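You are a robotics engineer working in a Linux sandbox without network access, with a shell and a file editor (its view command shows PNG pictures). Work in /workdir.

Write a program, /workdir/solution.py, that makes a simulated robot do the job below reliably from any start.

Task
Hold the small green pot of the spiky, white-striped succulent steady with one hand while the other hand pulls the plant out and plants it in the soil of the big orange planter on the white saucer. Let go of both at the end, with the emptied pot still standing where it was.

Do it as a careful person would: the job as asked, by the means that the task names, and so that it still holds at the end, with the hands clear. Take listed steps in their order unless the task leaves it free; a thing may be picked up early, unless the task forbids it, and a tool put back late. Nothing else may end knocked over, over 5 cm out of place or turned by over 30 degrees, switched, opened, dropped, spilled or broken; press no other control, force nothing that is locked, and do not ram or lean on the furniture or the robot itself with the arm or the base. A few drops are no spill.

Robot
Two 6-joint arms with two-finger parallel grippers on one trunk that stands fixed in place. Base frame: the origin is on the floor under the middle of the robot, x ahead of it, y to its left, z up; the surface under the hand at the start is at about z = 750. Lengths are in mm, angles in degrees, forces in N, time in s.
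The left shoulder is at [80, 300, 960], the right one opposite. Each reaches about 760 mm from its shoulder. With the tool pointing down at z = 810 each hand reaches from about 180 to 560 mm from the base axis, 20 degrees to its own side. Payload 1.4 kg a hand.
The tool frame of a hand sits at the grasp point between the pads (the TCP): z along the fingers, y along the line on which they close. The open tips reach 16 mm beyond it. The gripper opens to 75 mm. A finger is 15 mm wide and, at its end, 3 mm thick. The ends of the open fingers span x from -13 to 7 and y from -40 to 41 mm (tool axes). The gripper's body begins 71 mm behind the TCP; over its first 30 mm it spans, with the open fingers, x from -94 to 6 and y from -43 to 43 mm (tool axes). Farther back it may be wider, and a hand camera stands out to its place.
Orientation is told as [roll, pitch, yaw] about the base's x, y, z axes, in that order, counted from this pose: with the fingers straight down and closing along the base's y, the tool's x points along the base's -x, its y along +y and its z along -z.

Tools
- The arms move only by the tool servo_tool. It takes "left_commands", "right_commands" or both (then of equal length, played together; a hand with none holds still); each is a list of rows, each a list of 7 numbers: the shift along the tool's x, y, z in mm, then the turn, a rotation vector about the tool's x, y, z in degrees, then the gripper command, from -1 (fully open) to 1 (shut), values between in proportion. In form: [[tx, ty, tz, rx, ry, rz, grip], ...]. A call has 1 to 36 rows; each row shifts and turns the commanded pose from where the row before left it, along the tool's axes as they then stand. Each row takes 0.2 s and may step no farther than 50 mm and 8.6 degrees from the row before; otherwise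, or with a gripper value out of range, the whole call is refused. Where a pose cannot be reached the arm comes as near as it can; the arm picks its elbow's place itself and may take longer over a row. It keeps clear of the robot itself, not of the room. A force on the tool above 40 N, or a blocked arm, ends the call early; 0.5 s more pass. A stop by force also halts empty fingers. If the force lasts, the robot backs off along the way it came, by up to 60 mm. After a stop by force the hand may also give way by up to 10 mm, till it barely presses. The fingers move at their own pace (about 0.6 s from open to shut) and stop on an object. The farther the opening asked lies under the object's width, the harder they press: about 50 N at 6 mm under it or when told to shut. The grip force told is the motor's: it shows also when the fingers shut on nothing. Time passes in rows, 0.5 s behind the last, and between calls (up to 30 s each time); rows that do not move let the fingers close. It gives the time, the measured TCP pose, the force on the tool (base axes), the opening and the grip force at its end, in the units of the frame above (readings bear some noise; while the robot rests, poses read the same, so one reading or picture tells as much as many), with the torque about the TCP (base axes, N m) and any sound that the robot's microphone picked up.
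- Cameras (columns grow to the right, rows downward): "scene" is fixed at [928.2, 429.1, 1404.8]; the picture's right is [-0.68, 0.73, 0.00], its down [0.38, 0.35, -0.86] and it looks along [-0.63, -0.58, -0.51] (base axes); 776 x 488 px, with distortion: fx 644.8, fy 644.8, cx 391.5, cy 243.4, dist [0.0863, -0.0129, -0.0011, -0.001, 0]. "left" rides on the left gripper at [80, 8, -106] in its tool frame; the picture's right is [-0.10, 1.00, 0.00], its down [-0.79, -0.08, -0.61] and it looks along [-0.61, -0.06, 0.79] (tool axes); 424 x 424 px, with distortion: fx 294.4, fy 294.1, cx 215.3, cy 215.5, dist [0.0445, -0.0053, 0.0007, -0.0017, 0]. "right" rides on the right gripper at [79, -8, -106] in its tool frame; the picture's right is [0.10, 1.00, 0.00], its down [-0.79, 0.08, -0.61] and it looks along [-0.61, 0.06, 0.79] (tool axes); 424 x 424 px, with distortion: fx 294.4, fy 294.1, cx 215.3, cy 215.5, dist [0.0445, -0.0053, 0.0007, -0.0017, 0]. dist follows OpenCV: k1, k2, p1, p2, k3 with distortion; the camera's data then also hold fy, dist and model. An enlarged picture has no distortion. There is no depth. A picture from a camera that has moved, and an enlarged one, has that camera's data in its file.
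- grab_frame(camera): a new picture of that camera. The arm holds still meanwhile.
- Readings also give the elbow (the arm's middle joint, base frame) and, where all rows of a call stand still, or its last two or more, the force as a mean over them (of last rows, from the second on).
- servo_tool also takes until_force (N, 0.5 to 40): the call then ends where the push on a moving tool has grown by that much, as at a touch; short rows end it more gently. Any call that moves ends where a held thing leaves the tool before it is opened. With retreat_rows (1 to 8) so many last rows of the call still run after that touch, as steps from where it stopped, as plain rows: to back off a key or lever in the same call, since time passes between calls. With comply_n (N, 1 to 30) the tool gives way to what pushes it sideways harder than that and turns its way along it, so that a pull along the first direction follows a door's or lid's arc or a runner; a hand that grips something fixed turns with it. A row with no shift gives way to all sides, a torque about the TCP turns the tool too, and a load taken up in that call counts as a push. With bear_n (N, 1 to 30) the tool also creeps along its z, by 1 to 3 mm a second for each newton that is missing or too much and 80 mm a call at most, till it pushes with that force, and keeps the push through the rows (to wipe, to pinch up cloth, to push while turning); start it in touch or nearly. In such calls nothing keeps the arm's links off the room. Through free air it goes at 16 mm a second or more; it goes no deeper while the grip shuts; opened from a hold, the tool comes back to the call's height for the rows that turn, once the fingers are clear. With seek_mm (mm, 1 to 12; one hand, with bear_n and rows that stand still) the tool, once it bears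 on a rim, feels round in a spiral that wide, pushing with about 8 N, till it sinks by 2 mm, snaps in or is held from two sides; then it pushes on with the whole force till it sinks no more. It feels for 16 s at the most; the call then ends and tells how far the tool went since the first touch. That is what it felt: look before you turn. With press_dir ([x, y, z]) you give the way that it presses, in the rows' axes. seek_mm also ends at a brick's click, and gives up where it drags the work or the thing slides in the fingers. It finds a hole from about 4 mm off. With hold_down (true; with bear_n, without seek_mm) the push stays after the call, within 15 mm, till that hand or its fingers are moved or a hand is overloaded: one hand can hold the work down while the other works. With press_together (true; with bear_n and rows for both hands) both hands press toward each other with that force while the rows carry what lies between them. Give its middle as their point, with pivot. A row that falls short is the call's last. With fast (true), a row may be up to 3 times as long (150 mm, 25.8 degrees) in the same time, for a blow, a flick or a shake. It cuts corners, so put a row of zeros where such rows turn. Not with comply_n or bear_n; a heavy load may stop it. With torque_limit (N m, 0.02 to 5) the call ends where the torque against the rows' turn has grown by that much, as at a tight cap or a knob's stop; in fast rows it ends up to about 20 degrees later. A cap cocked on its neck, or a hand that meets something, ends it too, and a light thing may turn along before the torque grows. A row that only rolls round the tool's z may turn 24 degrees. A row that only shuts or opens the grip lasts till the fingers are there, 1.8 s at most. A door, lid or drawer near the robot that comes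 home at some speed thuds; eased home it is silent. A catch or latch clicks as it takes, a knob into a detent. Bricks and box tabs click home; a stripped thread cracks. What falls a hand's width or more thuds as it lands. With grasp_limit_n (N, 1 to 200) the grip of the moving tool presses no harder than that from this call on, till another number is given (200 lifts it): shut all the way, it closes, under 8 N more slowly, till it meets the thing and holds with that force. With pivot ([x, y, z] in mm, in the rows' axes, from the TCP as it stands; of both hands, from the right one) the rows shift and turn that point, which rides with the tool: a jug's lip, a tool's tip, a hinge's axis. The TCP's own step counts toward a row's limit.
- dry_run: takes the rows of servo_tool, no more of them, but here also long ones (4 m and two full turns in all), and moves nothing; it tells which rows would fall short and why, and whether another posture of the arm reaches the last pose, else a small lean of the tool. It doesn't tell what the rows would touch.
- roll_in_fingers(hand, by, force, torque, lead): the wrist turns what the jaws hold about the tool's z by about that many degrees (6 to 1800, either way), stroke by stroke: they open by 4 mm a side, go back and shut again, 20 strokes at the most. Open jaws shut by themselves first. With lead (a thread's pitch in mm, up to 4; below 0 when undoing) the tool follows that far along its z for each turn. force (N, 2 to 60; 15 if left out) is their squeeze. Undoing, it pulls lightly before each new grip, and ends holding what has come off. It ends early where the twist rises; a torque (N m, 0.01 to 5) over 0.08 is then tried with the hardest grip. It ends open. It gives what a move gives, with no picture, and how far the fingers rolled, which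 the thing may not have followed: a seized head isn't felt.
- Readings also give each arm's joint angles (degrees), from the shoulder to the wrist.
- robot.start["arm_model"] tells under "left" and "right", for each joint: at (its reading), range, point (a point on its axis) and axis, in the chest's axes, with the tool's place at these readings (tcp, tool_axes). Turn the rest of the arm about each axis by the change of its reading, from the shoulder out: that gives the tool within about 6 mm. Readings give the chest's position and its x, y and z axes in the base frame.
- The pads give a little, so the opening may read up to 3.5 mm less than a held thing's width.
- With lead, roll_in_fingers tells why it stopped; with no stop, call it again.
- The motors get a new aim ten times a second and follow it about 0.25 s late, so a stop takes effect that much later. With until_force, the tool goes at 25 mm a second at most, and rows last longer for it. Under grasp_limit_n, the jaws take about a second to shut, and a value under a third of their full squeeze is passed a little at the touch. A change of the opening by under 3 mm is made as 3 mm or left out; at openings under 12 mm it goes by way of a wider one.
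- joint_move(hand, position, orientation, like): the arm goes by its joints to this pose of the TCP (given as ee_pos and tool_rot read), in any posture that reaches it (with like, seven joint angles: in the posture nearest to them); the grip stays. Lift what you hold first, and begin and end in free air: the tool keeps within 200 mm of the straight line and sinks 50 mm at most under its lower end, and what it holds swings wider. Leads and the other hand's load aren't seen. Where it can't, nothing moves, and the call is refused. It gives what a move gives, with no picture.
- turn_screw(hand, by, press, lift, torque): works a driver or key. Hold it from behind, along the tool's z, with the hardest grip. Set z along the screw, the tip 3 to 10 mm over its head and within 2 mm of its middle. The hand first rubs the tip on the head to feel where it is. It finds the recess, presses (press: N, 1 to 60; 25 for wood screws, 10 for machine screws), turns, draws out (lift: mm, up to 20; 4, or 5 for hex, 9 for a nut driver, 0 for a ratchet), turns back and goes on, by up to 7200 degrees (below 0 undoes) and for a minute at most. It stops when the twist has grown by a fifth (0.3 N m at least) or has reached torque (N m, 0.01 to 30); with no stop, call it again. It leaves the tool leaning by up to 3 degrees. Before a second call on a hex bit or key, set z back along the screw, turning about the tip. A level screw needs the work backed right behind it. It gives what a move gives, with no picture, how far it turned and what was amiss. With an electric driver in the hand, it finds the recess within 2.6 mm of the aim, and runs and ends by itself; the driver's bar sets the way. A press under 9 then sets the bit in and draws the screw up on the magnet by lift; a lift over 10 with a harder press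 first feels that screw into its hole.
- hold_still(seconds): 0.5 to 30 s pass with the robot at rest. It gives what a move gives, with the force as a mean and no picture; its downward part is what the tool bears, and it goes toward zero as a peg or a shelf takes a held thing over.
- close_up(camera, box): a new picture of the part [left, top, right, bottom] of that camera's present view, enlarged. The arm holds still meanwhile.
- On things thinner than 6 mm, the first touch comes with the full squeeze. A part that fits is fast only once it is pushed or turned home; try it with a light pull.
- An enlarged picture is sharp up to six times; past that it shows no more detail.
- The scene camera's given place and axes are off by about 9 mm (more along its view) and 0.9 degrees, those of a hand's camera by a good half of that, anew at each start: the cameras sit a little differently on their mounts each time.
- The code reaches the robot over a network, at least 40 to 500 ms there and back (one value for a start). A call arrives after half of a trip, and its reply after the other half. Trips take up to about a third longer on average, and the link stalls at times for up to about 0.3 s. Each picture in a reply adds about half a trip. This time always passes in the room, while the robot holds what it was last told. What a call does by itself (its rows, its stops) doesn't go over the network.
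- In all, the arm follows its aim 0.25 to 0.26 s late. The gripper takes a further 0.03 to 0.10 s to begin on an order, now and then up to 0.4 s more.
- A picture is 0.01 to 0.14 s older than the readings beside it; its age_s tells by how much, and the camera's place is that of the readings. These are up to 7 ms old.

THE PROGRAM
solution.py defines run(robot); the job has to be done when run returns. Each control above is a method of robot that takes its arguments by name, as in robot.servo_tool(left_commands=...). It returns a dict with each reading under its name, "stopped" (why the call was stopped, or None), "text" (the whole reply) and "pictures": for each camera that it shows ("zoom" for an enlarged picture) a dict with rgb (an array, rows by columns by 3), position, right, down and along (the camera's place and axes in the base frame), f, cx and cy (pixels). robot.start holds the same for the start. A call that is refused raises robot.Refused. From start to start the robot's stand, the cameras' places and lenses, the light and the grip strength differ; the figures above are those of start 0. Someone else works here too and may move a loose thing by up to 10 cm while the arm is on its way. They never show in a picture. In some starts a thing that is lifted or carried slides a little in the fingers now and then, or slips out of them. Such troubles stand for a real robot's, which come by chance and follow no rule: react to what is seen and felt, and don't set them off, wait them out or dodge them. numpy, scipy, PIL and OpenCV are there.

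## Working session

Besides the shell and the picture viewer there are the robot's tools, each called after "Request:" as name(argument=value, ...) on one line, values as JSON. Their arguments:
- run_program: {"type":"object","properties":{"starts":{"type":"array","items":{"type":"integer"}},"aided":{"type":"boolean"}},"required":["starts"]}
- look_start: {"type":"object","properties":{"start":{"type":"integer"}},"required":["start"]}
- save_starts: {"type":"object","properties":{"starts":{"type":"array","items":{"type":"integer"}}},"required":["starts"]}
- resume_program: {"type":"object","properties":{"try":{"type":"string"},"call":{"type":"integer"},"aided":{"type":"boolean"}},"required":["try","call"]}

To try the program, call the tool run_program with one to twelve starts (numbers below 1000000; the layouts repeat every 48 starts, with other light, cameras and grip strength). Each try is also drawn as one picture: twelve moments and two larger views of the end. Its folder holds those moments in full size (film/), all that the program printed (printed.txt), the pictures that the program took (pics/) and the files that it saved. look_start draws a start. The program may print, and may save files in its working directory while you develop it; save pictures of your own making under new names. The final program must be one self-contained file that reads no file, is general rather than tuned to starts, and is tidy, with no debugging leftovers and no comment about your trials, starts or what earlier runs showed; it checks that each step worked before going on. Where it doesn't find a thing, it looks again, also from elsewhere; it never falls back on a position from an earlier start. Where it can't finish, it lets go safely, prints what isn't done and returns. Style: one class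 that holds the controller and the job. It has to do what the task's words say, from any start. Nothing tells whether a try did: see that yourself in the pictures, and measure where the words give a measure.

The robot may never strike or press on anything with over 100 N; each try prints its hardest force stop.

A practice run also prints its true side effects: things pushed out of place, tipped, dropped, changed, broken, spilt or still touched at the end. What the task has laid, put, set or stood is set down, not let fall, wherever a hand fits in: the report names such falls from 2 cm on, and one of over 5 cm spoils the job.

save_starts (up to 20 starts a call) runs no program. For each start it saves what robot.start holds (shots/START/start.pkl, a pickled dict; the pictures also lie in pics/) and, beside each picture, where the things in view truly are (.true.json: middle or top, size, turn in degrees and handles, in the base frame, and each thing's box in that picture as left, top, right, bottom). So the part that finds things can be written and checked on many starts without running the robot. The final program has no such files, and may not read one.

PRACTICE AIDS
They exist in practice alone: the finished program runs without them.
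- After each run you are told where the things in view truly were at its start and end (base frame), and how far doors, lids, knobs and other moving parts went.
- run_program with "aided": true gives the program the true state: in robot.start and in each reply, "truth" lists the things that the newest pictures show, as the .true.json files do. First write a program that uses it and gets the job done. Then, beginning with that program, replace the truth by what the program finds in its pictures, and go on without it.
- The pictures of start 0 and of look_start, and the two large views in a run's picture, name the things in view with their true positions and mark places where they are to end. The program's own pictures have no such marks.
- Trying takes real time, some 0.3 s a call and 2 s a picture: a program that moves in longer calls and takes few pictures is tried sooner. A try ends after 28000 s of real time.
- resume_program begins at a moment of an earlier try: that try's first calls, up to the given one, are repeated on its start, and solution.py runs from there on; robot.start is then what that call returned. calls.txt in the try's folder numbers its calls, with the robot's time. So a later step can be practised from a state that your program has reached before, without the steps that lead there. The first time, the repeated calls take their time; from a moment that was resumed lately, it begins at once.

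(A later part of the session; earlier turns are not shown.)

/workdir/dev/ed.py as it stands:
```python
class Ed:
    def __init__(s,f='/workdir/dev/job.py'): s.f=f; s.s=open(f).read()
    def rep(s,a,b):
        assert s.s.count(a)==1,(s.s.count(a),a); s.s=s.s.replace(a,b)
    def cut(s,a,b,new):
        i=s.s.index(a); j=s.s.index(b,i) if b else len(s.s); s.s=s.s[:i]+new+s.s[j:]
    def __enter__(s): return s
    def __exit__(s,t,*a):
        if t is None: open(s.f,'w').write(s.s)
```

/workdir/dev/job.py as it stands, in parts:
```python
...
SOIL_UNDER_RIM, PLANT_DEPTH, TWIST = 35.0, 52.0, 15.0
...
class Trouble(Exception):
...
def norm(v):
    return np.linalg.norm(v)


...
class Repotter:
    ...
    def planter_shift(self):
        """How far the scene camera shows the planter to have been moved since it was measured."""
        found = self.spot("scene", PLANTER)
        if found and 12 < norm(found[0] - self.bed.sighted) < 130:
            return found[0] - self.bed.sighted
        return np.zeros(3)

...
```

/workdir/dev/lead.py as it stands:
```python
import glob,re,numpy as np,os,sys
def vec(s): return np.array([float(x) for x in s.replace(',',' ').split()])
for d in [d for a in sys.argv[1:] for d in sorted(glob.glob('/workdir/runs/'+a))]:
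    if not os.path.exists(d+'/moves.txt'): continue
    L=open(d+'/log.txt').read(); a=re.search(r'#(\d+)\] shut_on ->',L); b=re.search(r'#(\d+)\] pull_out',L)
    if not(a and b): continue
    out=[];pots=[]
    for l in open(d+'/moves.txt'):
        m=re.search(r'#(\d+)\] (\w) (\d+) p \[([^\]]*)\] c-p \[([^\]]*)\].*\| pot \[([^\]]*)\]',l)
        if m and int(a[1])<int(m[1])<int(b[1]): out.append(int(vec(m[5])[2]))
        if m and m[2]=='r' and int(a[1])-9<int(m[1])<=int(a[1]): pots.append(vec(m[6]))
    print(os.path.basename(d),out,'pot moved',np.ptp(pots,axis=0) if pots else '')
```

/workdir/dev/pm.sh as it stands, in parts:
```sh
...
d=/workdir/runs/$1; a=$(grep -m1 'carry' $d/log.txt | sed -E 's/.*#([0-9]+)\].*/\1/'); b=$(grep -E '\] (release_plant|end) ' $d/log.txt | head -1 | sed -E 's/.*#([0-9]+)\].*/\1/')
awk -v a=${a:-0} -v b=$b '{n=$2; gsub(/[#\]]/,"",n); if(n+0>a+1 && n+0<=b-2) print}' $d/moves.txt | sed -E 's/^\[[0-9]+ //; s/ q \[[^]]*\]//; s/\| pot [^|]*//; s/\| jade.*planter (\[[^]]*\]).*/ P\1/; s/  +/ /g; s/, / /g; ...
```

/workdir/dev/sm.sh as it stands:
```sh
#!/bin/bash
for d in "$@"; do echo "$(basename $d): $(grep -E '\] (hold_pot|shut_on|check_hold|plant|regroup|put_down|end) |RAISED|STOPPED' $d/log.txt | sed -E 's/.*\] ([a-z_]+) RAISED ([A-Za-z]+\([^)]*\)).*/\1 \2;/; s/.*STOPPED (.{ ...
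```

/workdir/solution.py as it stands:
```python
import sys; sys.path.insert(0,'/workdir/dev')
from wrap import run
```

Request:
run_program(starts=[707,19,44,41,2,4,28,37], aided=true)

```text
start 707: the program ran to its end; ended at 277 s after 123 calls; force stops 0; side effects: none; picture: runs/068_start707/film.png
truly, at the start (base frame, mm): zebra haworthia nursery pot middle [610.0, 100.0, 779.0], turned -90.0 degrees; zebra haworthia middle [610.0, 98.0, 806.0], turned -90.0 degrees; jade crassula middle [572.0, -101.0, 841.0], turned -90.0 degrees; terracotta-coloured planter middle [615.0, -149.0, 815.0], turned -90.0 degrees; white saucer middle [610.0, -150.0, 761.0], turned -90.0 degrees; metal scoop middle [795.0, 300.0, 771.0], turned 82.0 degrees
truly, at the end (base frame, mm): zebra haworthia nursery pot middle [615.0, 97.0, 779.0], turned -89.0 degrees; zebra haworthia middle [631.0, -165.0, 851.0], turned -76.0 degrees; jade crassula middle [572.0, -101.0, 841.0], turned -92.0 degrees; terracotta-coloured planter middle [614.0, -150.0, 815.0], turned -91.0 degrees; white saucer middle [610.0, -150.0, 761.0], turned -90.0 degrees; green echeveria middle [905.0, -181.0, 801.0], turned -89.0 degrees; green echeveria nursery pot middle [909.0, -179.0, 779.0], turned -89.0 degrees
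truly, parts that move: plant mister trigger turns from 0 (shut) to 20 (open) degrees: -0 at the start, -0 to -0 on the way, -0 at the end
The succulent stands in the planter and its empty pot where it was.

start 19: the program ran to its end; ended at 254 s after 119 calls; force stops 0; side effects: none; picture: runs/068_start19/film.png
truly, at the start (base frame, mm): zebra haworthia nursery pot middle [610.0, 150.0, 779.0], turned -90.0 degrees; zebra haworthia middle [610.0, 148.0, 806.0], turned -90.0 degrees; terracotta-coloured planter middle [615.0, -99.0, 815.0], turned -90.0 degrees; jade crassula middle [572.0, -51.0, 841.0], turned -90.0 degrees; white saucer middle [610.0, -100.0, 761.0], turned -90.0 degrees; metal scoop middle [795.0, 350.0, 771.0], turned 82.0 degrees
truly, at the end (base frame, mm): zebra haworthia nursery pot middle [611.0, 146.0, 779.0], turned -86.0 degrees; zebra haworthia middle [638.0, -111.0, 854.0], turned -65.0 degrees; jade crassula middle [572.0, -51.0, 841.0], turned -92.0 degrees; terracotta-coloured planter middle [615.0, -100.0, 815.0], turned -91.0 degrees; white saucer middle [610.0, -100.0, 761.0], turned -90.0 degrees; dusty empty nursery pot middle [834.0, -358.0, 773.0], turned -82.0 degrees; green echeveria middle [905.0, -131.0, 801.0], turned -89.0 degrees; metal scoop middle [795.0, 350.0, 771.0], turned 82.0 degrees; green echeveria nursery pot middle [909.0, -129.0, 779.0], turned -89.0 degrees; empty nursery pot middle [866.0, -445.0, 779.0], turned -63.0 degrees
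truly, parts that move: plant mister trigger turns from 0 (shut) to 20 (open) degrees: -0 at the start, -0 to -0 on the way, -0 at the end
The succulent stands in the planter and its empty pot where it was.

start 44: the program ran to its end; ended at 276 s after 134 calls; force stops 0; side effects: none; picture: runs/068_start44/film.png
truly, at the start (base frame, mm): zebra haworthia nursery pot middle [560.0, 100.0, 779.0], turned -90.0 degrees; zebra haworthia middle [560.0, 98.0, 806.0], turned -90.0 degrees; terracotta-coloured planter middle [565.0, -149.0, 815.0], turned -90.0 degrees; jade crassula middle [522.0, -101.0, 841.0], turned -90.0 degrees; white saucer middle [560.0, -150.0, 761.0], turned -90.0 degrees; metal scoop middle [745.0, 300.0, 771.0], turned 82.0 degrees; dusty empty nursery pot middle [784.0, -408.0, 773.0], turned -82.0 degrees
truly, at the end (base frame, mm): zebra haworthia nursery pot middle [563.0, 94.0, 779.0], turned -89.0 degrees; zebra haworthia middle [581.0, -166.0, 852.0], turned -71.0 degrees; jade crassula middle [521.0, -99.0, 841.0], turned -93.0 degrees; terracotta-coloured planter middle [564.0, -148.0, 815.0], turned -90.0 degrees; white saucer middle [560.0, -150.0, 761.0], turned -90.0 degrees; metal scoop middle [745.0, 300.0, 771.0], turned 82.0 degrees; dusty empty nursery pot middle [784.0, -408.0, 773.0], turned -82.0 degrees; green echeveria middle [855.0, -181.0, 801.0], turned -89.0 degrees; green echeveria nursery pot middle [859.0, -179.0, 779.0], turned -89.0 degrees; spoon middle [822.0, 300.0, 759.0], turned -84.0 degrees
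truly, parts that move: plant mister trigger turns from 0 (shut) to 20 (open) degrees: -0 at the start, -0 to -0 on the way, -0 at the end
Trying again: the move was stopped in row 1 (right hand): the held thing left the tool.
The succulent stands in the planter and its empty pot where it was.

start 41: the program ran to its end; ended at 198 s after 100 calls; force stops 0; side effects: none; picture: runs/068_start41/film.png
truly, at the start (base frame, mm): zebra haworthia nursery pot middle [510.0, 100.0, 779.0], turned -90.0 degrees; zebra haworthia middle [510.0, 98.0, 806.0], turned -90.0 degrees; terracotta-coloured planter middle [515.0, -149.0, 815.0], turned -90.0 degrees; jade crassula middle [472.0, -101.0, 841.0], turned -90.0 degrees; white saucer middle [510.0, -150.0, 761.0], turned -90.0 degrees; metal scoop middle [695.0, 300.0, 771.0], turned 82.0 degrees; spoon middle [772.0, 300.0, 759.0], turned -84.0 degrees; empty nursery pot middle [766.0, -495.0, 779.0], turned -63.0 degrees; green echeveria middle [805.0, -181.0, 801.0], turned -89.0 degrees; watering jug middle [735.0, 585.0, 822.0], turned 110.0 degrees; green echeveria nursery pot middle [809.0, -179.0, 779.0], turned -89.0 degrees; potting mix tub middle [775.0, 85.0, 785.0], turned -90.0 degrees
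truly, at the end (base frame, mm): zebra haworthia nursery pot middle [511.0, 95.0, 779.0], turned -91.0 degrees; zebra haworthia middle [536.0, -164.0, 854.0], turned -71.0 degrees; jade crassula middle [472.0, -100.0, 841.0], turned -93.0 degrees; terracotta-coloured planter middle [514.0, -149.0, 815.0], turned -90.0 degrees; white saucer middle [510.0, -150.0, 761.0], turned -90.0 degrees; metal scoop middle [695.0, 300.0, 771.0], turned 82.0 degrees; spoon middle [772.0, 300.0, 759.0], turned -84.0 degrees; green echeveria middle [805.0, -181.0, 801.0], turned -89.0 degrees; green echeveria nursery pot middle [809.0, -179.0, 779.0], turned -89.0 degrees; potting mix tub middle [775.0, 85.0, 785.0], turned -90.0 degrees; watering jug middle [735.0, 585.0, 822.0], turned 110.0 degrees; plant mister trigger middle [865.0, 361.0, 930.0], turned to -0.0 degrees (shut 0.0, open 20.0)
truly, parts that move: plant mister trigger turns from 0 (shut) to 20 (open) degrees: -0 at the start, -0 to -0 on the way, -0 at the end
The succulent stands in the planter and its empty pot where it was.

start 2: the program ran to its end; ended at 251 s after 132 calls; force stops 0; side effects: none; picture: runs/068_start2/film.png
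truly, at the start (base frame, mm): zebra haworthia nursery pot middle [510.0, 150.0, 779.0], turned -90.0 degrees; zebra haworthia middle [510.0, 148.0, 806.0], turned -90.0 degrees; terracotta-coloured planter middle [515.0, -99.0, 815.0], turned -90.0 degrees; white saucer middle [510.0, -100.0, 761.0], turned -90.0 degrees; jade crassula middle [472.0, -51.0, 841.0], turned -90.0 degrees; metal scoop middle [695.0, 350.0, 771.0], turned 82.0 degrees; dusty empty nursery pot middle [734.0, -358.0, 773.0], turned -82.0 degrees; spoon middle [772.0, 350.0, 759.0], turned -84.0 degrees; potting mix tub middle [775.0, 135.0, 785.0], turned -90.0 degrees
truly, at the end (base frame, mm): zebra haworthia nursery pot middle [512.0, 146.0, 779.0], turned -88.0 degrees; zebra haworthia middle [524.0, -121.0, 851.0], turned -63.0 degrees; jade crassula middle [472.0, -51.0, 841.0], turned -91.0 degrees; terracotta-coloured planter middle [515.0, -100.0, 815.0], turned -90.0 degrees; white saucer middle [510.0, -100.0, 761.0], turned -90.0 degrees; metal scoop middle [695.0, 350.0, 771.0], turned 82.0 degrees; spoon middle [772.0, 350.0, 759.0], turned -84.0 degrees; green echeveria middle [805.0, -131.0, 801.0], turned -89.0 degrees; potting mix tub middle [775.0, 135.0, 785.0], turned -90.0 degrees; green echeveria nursery pot middle [809.0, -129.0, 779.0], turned -89.0 degrees; plant mister trigger middle [865.0, 411.0, 930.0], turned to -0.0 degrees (shut 0.0, open 20.0)
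truly, parts that move: plant mister trigger turns from 0 (shut) to 20 (open) degrees: -0 at the start, -0 to -0 on the way, -0 at the end
Trying again: the move was stopped in row 5 (right hand): the held thing left the tool.
The succulent stands in the planter and its empty pot where it was.

start 4: the program ran to its end; ended at 227 s after 102 calls; force stops 0; side effects: none; picture: runs/068_start4/film.png
truly, at the start (base frame, mm): zebra haworthia nursery pot middle [510.0, 100.0, 779.0], turned -90.0 degrees; zebra haworthia middle [510.0, 98.0, 806.0], turned -90.0 degrees; terracotta-coloured planter middle [515.0, -149.0, 815.0], turned -90.0 degrees; jade crassula middle [472.0, -101.0, 841.0], turned -90.0 degrees; white saucer middle [510.0, -150.0, 761.0], turned -90.0 degrees; metal scoop middle [695.0, 300.0, 771.0], turned 82.0 degrees; dusty empty nursery pot middle [734.0, -408.0, 773.0], turned -82.0 degrees; spoon middle [772.0, 300.0, 759.0], turned -84.0 degrees; empty nursery pot middle [766.0, -495.0, 779.0], turned -63.0 degrees; green echeveria middle [805.0, -181.0, 801.0], turned -89.0 degrees; green echeveria nursery pot middle [809.0, -179.0, 779.0], turned -89.0 degrees
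truly, at the end (base frame, mm): zebra haworthia nursery pot middle [514.0, 96.0, 779.0], turned -91.0 degrees; zebra haworthia middle [529.0, -168.0, 852.0], turned -70.0 degrees; jade crassula middle [471.0, -99.0, 841.0], turned -92.0 degrees; terracotta-coloured planter middle [514.0, -149.0, 815.0], turned -90.0 degrees; white saucer middle [510.0, -150.0, 761.0], turned -90.0 degrees; metal scoop middle [695.0, 300.0, 771.0], turned 82.0 degrees; spoon middle [772.0, 300.0, 759.0], turned -84.0 degrees; dusty empty nursery pot middle [734.0, -408.0, 773.0], turned -82.0 degrees; green echeveria middle [805.0, -181.0, 801.0], turned -89.0 degrees; green echeveria nursery pot middle [809.0, -179.0, 779.0], turned -89.0 degrees; watering jug middle [735.0, 585.0, 822.0], turned 110.0 degrees; potting mix tub middle [775.0, 85.0, 785.0], turned -90.0 degrees; plant mister trigger middle [865.0, 361.0, 930.0], turned to -0.0 degrees (shut 0.0, open 20.0)
truly, parts that move: plant mister trigger turns from 0 (shut) to 20 (open) degrees: -0 at the start, -0 to -0 on the way, -0 at the end
The succulent stands in the planter and its empty pot where it was.

start 28: the program ran to its end; ended at 215 s after 105 calls; force stops 0; side effects: none; picture: runs/068_start28/film.png
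truly, at the start (base frame, mm): zebra haworthia nursery pot middle [510.0, 100.0, 779.0], turned -90.0 degrees; zebra haworthia middle [510.0, 98.0, 806.0], turned -90.0 degrees; terracotta-coloured planter middle [515.0, -149.0, 815.0], turned -90.0 degrees; jade crassula middle [472.0, -101.0, 841.0], turned -90.0 degrees; white saucer middle [510.0, -150.0, 761.0], turned -90.0 degrees; metal scoop middle [695.0, 300.0, 771.0], turned 82.0 degrees; dusty empty nursery pot middle [734.0, -408.0, 773.0], turned -82.0 degrees; spoon middle [772.0, 300.0, 759.0], turned -84.0 degrees; green echeveria middle [805.0, -181.0, 801.0], turned -89.0 degrees; watering jug middle [735.0, 585.0, 822.0], turned 110.0 degrees; green echeveria nursery pot middle [809.0, -179.0, 779.0], turned -89.0 degrees; potting mix tub middle [775.0, 85.0, 785.0], turned -90.0 degrees
truly, at the end (base frame, mm): zebra haworthia nursery pot middle [513.0, 96.0, 779.0], turned -91.0 degrees; zebra haworthia middle [531.0, -172.0, 854.0], turned -68.0 degrees; jade crassula middle [471.0, -102.0, 841.0], turned -89.0 degrees; terracotta-coloured planter middle [515.0, -149.0, 815.0], turned -89.0 degrees; white saucer middle [511.0, -150.0, 761.0], turned -90.0 degrees; metal scoop middle [695.0, 300.0, 771.0], turned 82.0 degrees; spoon middle [772.0, 300.0, 759.0], turned -84.0 degrees; green echeveria middle [805.0, -181.0, 801.0], turned -89.0 degrees; green echeveria nursery pot middle [809.0, -179.0, 779.0], turned -89.0 degrees; watering jug middle [735.0, 585.0, 822.0], turned 110.0 degrees; potting mix tub middle [775.0, 85.0, 785.0], turned -90.0 degrees; plant mister trigger middle [865.0, 361.0, 930.0], turned to -0.0 degrees (shut 0.0, open 20.0)
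truly, parts that move: plant mister trigger turns from 0 (shut) to 20 (open) degrees: -0 at the start, -0 to -0 on the way, -0 at the end
The succulent stands in the planter and its empty pot where it was.

start 37: the program ran to its end; ended at 238 s after 108 calls; force stops 0; side effects: none; picture: runs/068_start37/film.png
truly, at the start (base frame, mm): zebra haworthia nursery pot middle [560.0, 100.0, 779.0], turned -90.0 degrees; zebra haworthia middle [560.0, 98.0, 806.0], turned -90.0 degrees; terracotta-coloured planter middle [565.0, -149.0, 815.0], turned -90.0 degrees; jade crassula middle [522.0, -101.0, 841.0], turned -90.0 degrees; white saucer middle [560.0, -150.0, 761.0], turned -90.0 degrees; metal scoop middle [745.0, 300.0, 771.0], turned 82.0 degrees; spoon middle [822.0, 300.0, 759.0], turned -84.0 degrees
truly, at the end (base frame, mm): zebra haworthia nursery pot middle [563.0, 97.0, 779.0], turned -90.0 degrees; zebra haworthia middle [581.0, -164.0, 853.0], turned -65.0 degrees; jade crassula middle [522.0, -101.0, 841.0], turned -92.0 degrees; terracotta-coloured planter middle [565.0, -150.0, 815.0], turned -91.0 degrees; white saucer middle [560.0, -150.0, 761.0], turned -90.0 degrees; metal scoop middle [745.0, 300.0, 771.0], turned 82.0 degrees; green echeveria middle [855.0, -181.0, 801.0], turned -89.0 degrees; green echeveria nursery pot middle [859.0, -179.0, 779.0], turned -89.0 degrees; spoon middle [822.0, 300.0, 759.0], turned -84.0 degrees
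truly, parts that move: plant mister trigger turns from 0 (shut) to 20 (open) degrees: -0 at the start, -0 to -0 on the way, -0 at the end
The succulent stands in the planter and its empty pot where it was.
```

```bash
cd /workdir; cp dev/job.py dev/job_v8.py; bash dev/sm.sh runs/068*; python3 dev/ps.py '068*'; python3 dev/lead.py '068*'; grep -h 'rosette' runs/06[68]*/log.txt; for s in 44 2; do grep -B3 -A1 'c-p \[0. 0. 0.\]' runs/068_start$s/moves.txt | sed -E 's/ rot \[[^]]*\] F \[[^]]*\] q \[[^]]*\]//; s/\| jade.*//; s/  +/ /g'; done
```

```text
068_start19: hold_pot 74.90 t0 z753; shut_on 56.90 25 t1 z753; check_hold 56.90 25 t5 z934; plant 55.40 25 t5 z789; end t3 z798; 
068_start2: hold_pot 75.00 t0 z753; shut_on 56.50 25 t2 z752; STOP stopped in row 5 (right hand): the held thing left; pull_out Trouble('the move was stopped in row 5 (right hand); regroup 75.00 t0 z754; shut_on 56.50 25 t2 z752; check_hold 55.70 25 t2 z958; plant 55.40 25 t4 z789; end t5 z793; 
068_start28: hold_pot 75.10 t0 z753; shut_on 56.00 25 t2 z753; check_hold 56.00 25 t2 z957; plant 53.10 25 t7 z789; end t12 z794; 
068_start37: hold_pot 75.00 t0 z753; shut_on 56.00 25 t2 z753; check_hold 56.00 25 t3 z934; plant 55.70 25 t5 z788; end t5 z796; 
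068_start4: hold_pot 74.50 t0 z753; shut_on 55.80 25 t1 z753; check_hold 55.60 25 t2 z951; plant 55.40 25 t4 z788; end t5 z796; 
068_start41: hold_pot 75.00 t0 z753; shut_on 55.20 25 t4 z752; check_hold 54.60 25 t3 z944; plant 53.60 25 t9 z788; end t11 z795; 
068_start44: hold_pot 75.00 t0 z753; shut_on 56.10 25 t2 z752; STOP stopped in row 1 (right hand): the held thing left; pull_out Trouble('the move was stopped in row 1 (right hand); regroup 75.00 t5 z754 pt5; shut_on 56.00 25 t2 z754 pt4; check_hold 55.90 25 t3 z945 pt4; plant 54.50 25 t11 z785 pt4; end t9 z793; 
068_start707: hold_pot 74.80 t0 z753; shut_on 55.50 25 t2 z753; check_hold 55.60 25 t3 z946; plant 55.50 25 t4 z788; end t2 z797; 
068_s19 t 2 2 3 3 4 4 5 5 | end t3 z798 zmin 789 f/s/u +0 -3 +0 w 55.4>55.4 dz 94 off [ 15 -16] [ 23 -11] P [ 0 -1]
068_s2 t 3 3 2 3 3 3 3 4 | end t5 z793 zmin 789 f/s/u +1 -0 -0 w 55.7>55.4 dz 82 off [ 10 -20] [  9 -21] P [ 0 -1]
068_s28 t 2 1 1 4 7 8 8 7 | end t12 z794 zmin 789 f/s/u -1 -8 +5 w 56.0>53.1 dz 81 off [ 12 -15] [ 16 -23] P [0 0]
068_s37 t 3 3 3 3 3 4 5 5 | end t5 z796 zmin 788 f/s/u +2 -2 +0 w 56.0>55.7 dz 92 off [ 13 -19] [ 16 -14] P [ 0 -1]
068_s4 t 2 2 2 2 2 3 3 4 | end t5 z796 zmin 788 f/s/u +1 -2 -0 w 55.6>55.4 dz 80 off [  9 -20] [ 15 -19] P [-1  0]
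068_s41 t 3 3 7 8 9 9 9 9 | end t11 z795 zmin 788 f/s/u +4 -6 +4 w 54.6>53.6 dz 84 off [ 15 -21] [ 22 -15] P [-1  0]
068_s44 t 4 4 4 4 5 6 8 11 | end t9 z793 zmin 785 f/s/u +4 -3 +4 w 55.8>54.5 dz 88 off [ 13 -21] [ 17 -18] P [-1  1]
068_s707 t 3 3 3 3 3 4 4 4 | end t2 z797 zmin 788 f/s/u -1 -4 +1 w 55.6>55.5 dz 80 off [ 12 -21] [ 17 -15] P [-1 -1]
068_start19 [-11, 3, 16, 22, 27, 38, 43, 50, 38] pot moved [1. 2. 0.]
068_start2 [9, 16, 19, 19] pot moved [0. 1. 0.]
068_start28 [8, 13, 14, 17, 17, 17] pot moved [0. 0. 0.]
068_start37 [7, 15, 17, 19, 21, 30, 35, 41] pot moved [0. 0. 0.]
068_start4 [8, 13, 13, 18, 18, 21] pot moved [1. 0. 0.]
068_start41 [9, 15, 17, 18, 19, 18] pot moved [1. 0. 0.]
068_start44 [9, 17, 12] pot moved [0. 1. 0.]
068_start707 [5, 16, 15, 18, 21, 21, 28] pot moved [0. 0. 0.]
[144 #71]     rosette 36 0.73 [-0. -2.  0.] -3
[116 #70]     rosette 39 0.70 [-0. -2. -1.] -6
[106 #68]     rosette 36 0.74 [ 0. -2.  0.] -3
[128 #72]     rosette 36 0.68 [-0. -1. -0.] -3
[124 #78]     rosette 36 0.70 [-0. -2.  1.] -3
[103 #76]     rosette 39 0.75 [ 0. -2. -2.] -3
[130 #94]     rosette 48 0.71 [ -0.  -2. -11.] -3
[88 #67]     rosette 36 0.71 [-0. -2.  0.] -3
[103 #71]     rosette 36 0.65 [ 0. -2. -2.] -3
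[102 #64]     rosette 36 0.71 [-0. -3. -1.] -6
[86 #63]     rosette 36 0.75 [ 0. -3.  1.] -3
[146 #96]     rosette 48 0.70 [ 0. -3. -4.] -3
[107 #72]     rosette 36 0.75 [  0.  -4. -13.] -3
[91 #62] r 5 p [559.4 114.5 845.3] c-p [0.4 0.3 9.6] w 56.1 | pot [559, 98, 779] y-88 t0 z750 | plant [560, 94, 807] y-89 t2 z752 
[93 #63] r 5 p [557.4 111.3 852.4] c-p [ 3.1 2.7 17.5] w 56.4 | pot [558, 97, 779] y-88 t0 z750 | plant [558, 92, 811] y-88 t2 z756 
[96 #64] r 5 p [558.2 117.2 872.7] c-p [ 3.3 -2.6 12.2] w 42.4 | pot [559, 95, 780] y-89 t3 z750 | plant [557, 96, 809] y-89 t6 z752 
[97 #65] r 5 p [560.1 115.4 872.9] c-p [0. 0. 0.] w 27.5 | pot [559, 94, 781] y-89 t5 z749 | plant [557, 96, 809] y-89 t8 z751 
[98 #66] r 1 p [560.1 115.4 872.9] c-p [0. 0. 0.] w 27.5 | pot [560, 94, 781] y-89 t5 z749 | plant [557, 96, 809] y-88 t8 z751 
[99 #67] r 1 p [560.6 115.1 873.2] c-p [-0.5 0.3 -0.3] w 75.0 | pot [559, 94, 781] y-89 t5 z749 | plant [559, 93, 808] y-88 t5 z752 
[76 #59] r 5 p [529.5 150.1 828.7] c-p [ 2.5 0.2 16.5] w 56.5 | pot [508, 147, 779] y-88 t0 z750 | plant [507, 142, 815] y-88 t1 z761 
[78 #60] r 5 p [528.9 148.9 840.3] c-p [ 3.6 2.2 19.9] w 56.5 | pot [508, 147, 779] y-88 t0 z750 | plant [506, 141, 826] y-89 t1 z772 
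[80 #61] r 5 p [530.8 150.4 855.6] c-p [ 2.7 2.5 19.6] w 56.5 | pot [508, 147, 779] y-88 t0 z750 | plant [508, 143, 841] y-89 t2 z787 
[82 #62] r 5 p [531. 152. 874.1] c-p [0. 0. 0.] w 21.6 | pot [508, 147, 779] y-88 t0 z750 | plant [508, 144, 806] y-88 t0 z753 
[83 #63] r 1 p [531.3 151.6 874.1] c-p [-0.3 0.4 0. ] w 0.0 | pot [508, 147, 779] y-88 t0 z750 | plant [508, 144, 806] y-88 t0 z753 
```

```bash
cd /workdir/dev; python3 - <<'EOF'
from ed import Ed
with Ed() as e:
    e.rep('''        """Works the root ball down into the soil with small twists."""
        bed, foot = self.bed, self.bed.foot
''','''        """Works the root ball down into the soil with small twists, till it is buried or near that and stuck."""
        bed, foot, before = self.bed, self.bed.foot, -np.inf
''')
    e.rep('''        depths = [-np.inf]
''','')
    e.rep('''            done = depth > PLANT_DEPTH - 4 or PLANT_DEPTH - 14 < depth < depths[-1] + 2.5
            depths.append(depth)
''','''            if PLANT_DEPTH - 14 < depth < before + 2.5:
                return
            before = depth
''')
    e.rep('''            if done:
                return
''','''            if depth > PLANT_DEPTH - 4:
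                return
''')
    e.rep('''            raise Trouble("the pot isn't seen where it stood")
''','''            raise Trouble("the pot isn't seen where it stood")
        if norm(self.planter_shift()) > 45:
            raise Trouble("the planter isn't seen where it stood")
''')
EOF
cp job.py job_v9.py; cp job.py ../solution.py; awk 'length>120' job.py; python3 -m pyflakes job.py 2>/dev/null; sed -n '/def take_plant/,/# A fallen plant/p' job.py
```

```text
    def take_plant(self):
        """Takes the plant out of its pot, or from the table if it has slipped and the pot's mouth shows no soil."""
        foot, yaw, facing = self.pot.foot, self.pot.yaw, turn(GRIP_HEADING * UP)

        def pose(back, up, pitch):
            at = foot + (MIDDLE_OVER_POT - GRIP_UNDER + up) * UP + (GRIP_PAST - back) * facing[:, 0]
            return at, aim(GRIP_HEADING, pitch)

        self.check_pot_held()
        self.press_pot()
        self.follow("right", [(at_height(pose(150, 0, 0)[0], TRAVEL_Z), aim(GRIP_HEADING, 35))])
        self.go("right", *pose(100, 60, 40), 8)
        foot, yaw = self.measure("right", POT, foot, yaw, 45, 3)
        if self.pulled and self.greenness(foot - 10 * facing[:, 0] + patch(12, 2, [POT.height])).mean() > 0.65:
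            return self.pick_up()
        pitch = self.choose("right", GRIP_PITCHES, lambda pitch: [pose(0, 0, pitch), pose(0, 70, pitch)])
        for back, reach, give in ((70, 20, 3), (35, 8, 1)):
            self.go("right", *pose(back, 0, pitch))
            foot, yaw = self.measure("right", POT, foot, yaw, reach, give)
        steady = self.pose("left")[0]
        # The last stretch slopes down, which takes the fingertips over those of the left hand.
        self.go("right", *pose(24, 11, pitch), within=6, pace=8)
        self.go("right", *pose(0, 0, pitch), within=2, pace=8)
        if norm((self.pose("left")[0] - steady) * FLAT) > 7:
            self.go("right", *pose(35, 10, pitch), within=6, pace=8)
            raise Trouble("the right hand pushes the pot aside")
        self.shut_on(foot + MIDDLE_OVER_POT * UP, facing, pitch)
        self.pulled = True
        self.pull_out()

    def pull_out(self):
        """Draws the root ball straight up out of the pot, then lifts it past the left hand's camera."""
        start, axes = self.pose("right")
        for _ in range(12):
            at, aside = self.command["right"][0], ahead(self.pot.heading)
            risen = self.pose("right")[0][2] - start[2]
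            if self.holds_pot() and risen > POT.height + 4:
                return self.follow("right", [(at + 40 * aside + 10 * UP, axes),
                                             (at_height(at + 70 * aside, TRAVEL_Z), axes)], 12)
            # A harder pull would make the soft arm fling the plant once it came free.
            if not self.holds_pot() or at[2] - start[2] > risen + 65:
                break
            goal = start + min(risen + 20, POT.height + 14) * UP
            self.follow("right", [self.corrected("right", goal, axes)], 4)
        self.follow("right", [(start, axes)], 4)
        self.held = None
        raise Trouble("the plant doesn't come out of the pot")

    def check_hold(self):
        """Sees how the plant now sits in the fingers."""
        self.settle("right")
        held = self.held
        at, hand = self.pose("right")[0], self.lean["right"].T @ self.pose("right")[1]
        match, middle, lean = self.find_rosette(at + hand @ held.middle, hand @ held.axes, 25, 36)
        if match < 0.25:
            raise Trouble("the plant sits badly in the fingers")
        held.middle = hand.T @ (middle - at) * [1, 0, 1]
        held.axes = held.axes @ turn([lean - np.clip(lean, -5, 5), 0, 0])

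    def in_soil(self, foot, depth):
        """The hand's pose when the root ball reaches so far into the soil of the planter with this foot."""
        up = PLANTER.height - SOIL_UNDER_RIM - depth + MIDDLE_OVER_ROOT
        return self.holding(foot + self.bed.offset + up * UP, turn(self.bed.heading * UP))

    def carry(self):
        """Takes the plant over the planter, and follows that if it has been moved."""
        self.lean["right"] = self.bed.lean
        for _ in range(3):
            at, axes = self.in_soil(self.bed.foot, 0)
            self.follow("right", [(at_height(at, TRAVEL_Z), self.bed.lean @ axes)], 12)
            shift = self.planter_shift()
            if not shift.any():
                return
            self.plan_bed(self.bed.foot + shift, self.bed.sighted + shift, self.bed.leaves)
        raise Trouble("the planter doesn't stay in its place")

    def plant(self):
        """Works the root ball down into the soil with small twists, till it is buried or near that and stuck."""
        bed, foot, before = self.bed, self.bed.foot, -np.inf
        goal, upright = self.in_soil(foot, 0)
        self.go("right", *self.in_soil(foot, -SOIL_UNDER_RIM - 25), 4, 10)
        self.go("right", *self.in_soil(foot, -8), 3, 10)
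        for _ in range(16):
            now = self.pose("right")[0]
            depth = self.in_soil(foot, 0)[0][2] - now[2]
            if PLANT_DEPTH - 14 < depth < before + 2.5:
                return
            before = depth
            if depth < 25:
                with suppress(Trouble):
                    foot, _ = self.measure("right", PLANTER, bed.foot, 0, 0, 0.2, 3, 0.15)
            # Once the soil holds the root ball, a change of place would only tip the plant in the fingers.
            if depth < 10:
                goal = self.in_soil(foot, 0)[0]
            at, axes = self.corrected("right", at_height(goal, now[2]), bed.lean @ upright)
            low = max(at[2] - np.clip(PLANT_DEPTH - depth, 0, 12), now[2] - 25)
            # An arm that presses down gives way outward too, so its command may lie farther aside.
            aside, most = (at - now) * FLAT, 6 + 0.4 * max(now[2] - low, 0)
            self.follow("right", [
                (at_height(now + aside / max(norm(aside) / most, 1), z), turn(twist * UP) @ axes) for z, twist in zip(
                    np.linspace(at[2], low, 5)[[1, 2, 3, 4, 4]], (TWIST, -TWIST, TWIST, -TWIST, 0))])
            if depth > PLANT_DEPTH - 4:
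                return
        raise Trouble("the root ball doesn't go all the way into the soil")

    def release_plant(self):
        self.held = None
        self.relax("right")
        self.jaws("right", OPEN)
        at, axes = self.pose("right")
        self.go("right", at + 25 * UP, self.lean["right"].T @ axes, 3, 5)
        self.follow("right", [(at + 90 * UP - 30 * ahead(self.bed.heading), axes),
                              (at_height(at - 90 * ahead(self.bed.heading), TRAVEL_Z), axes)], 15)

    # A fallen plant
```

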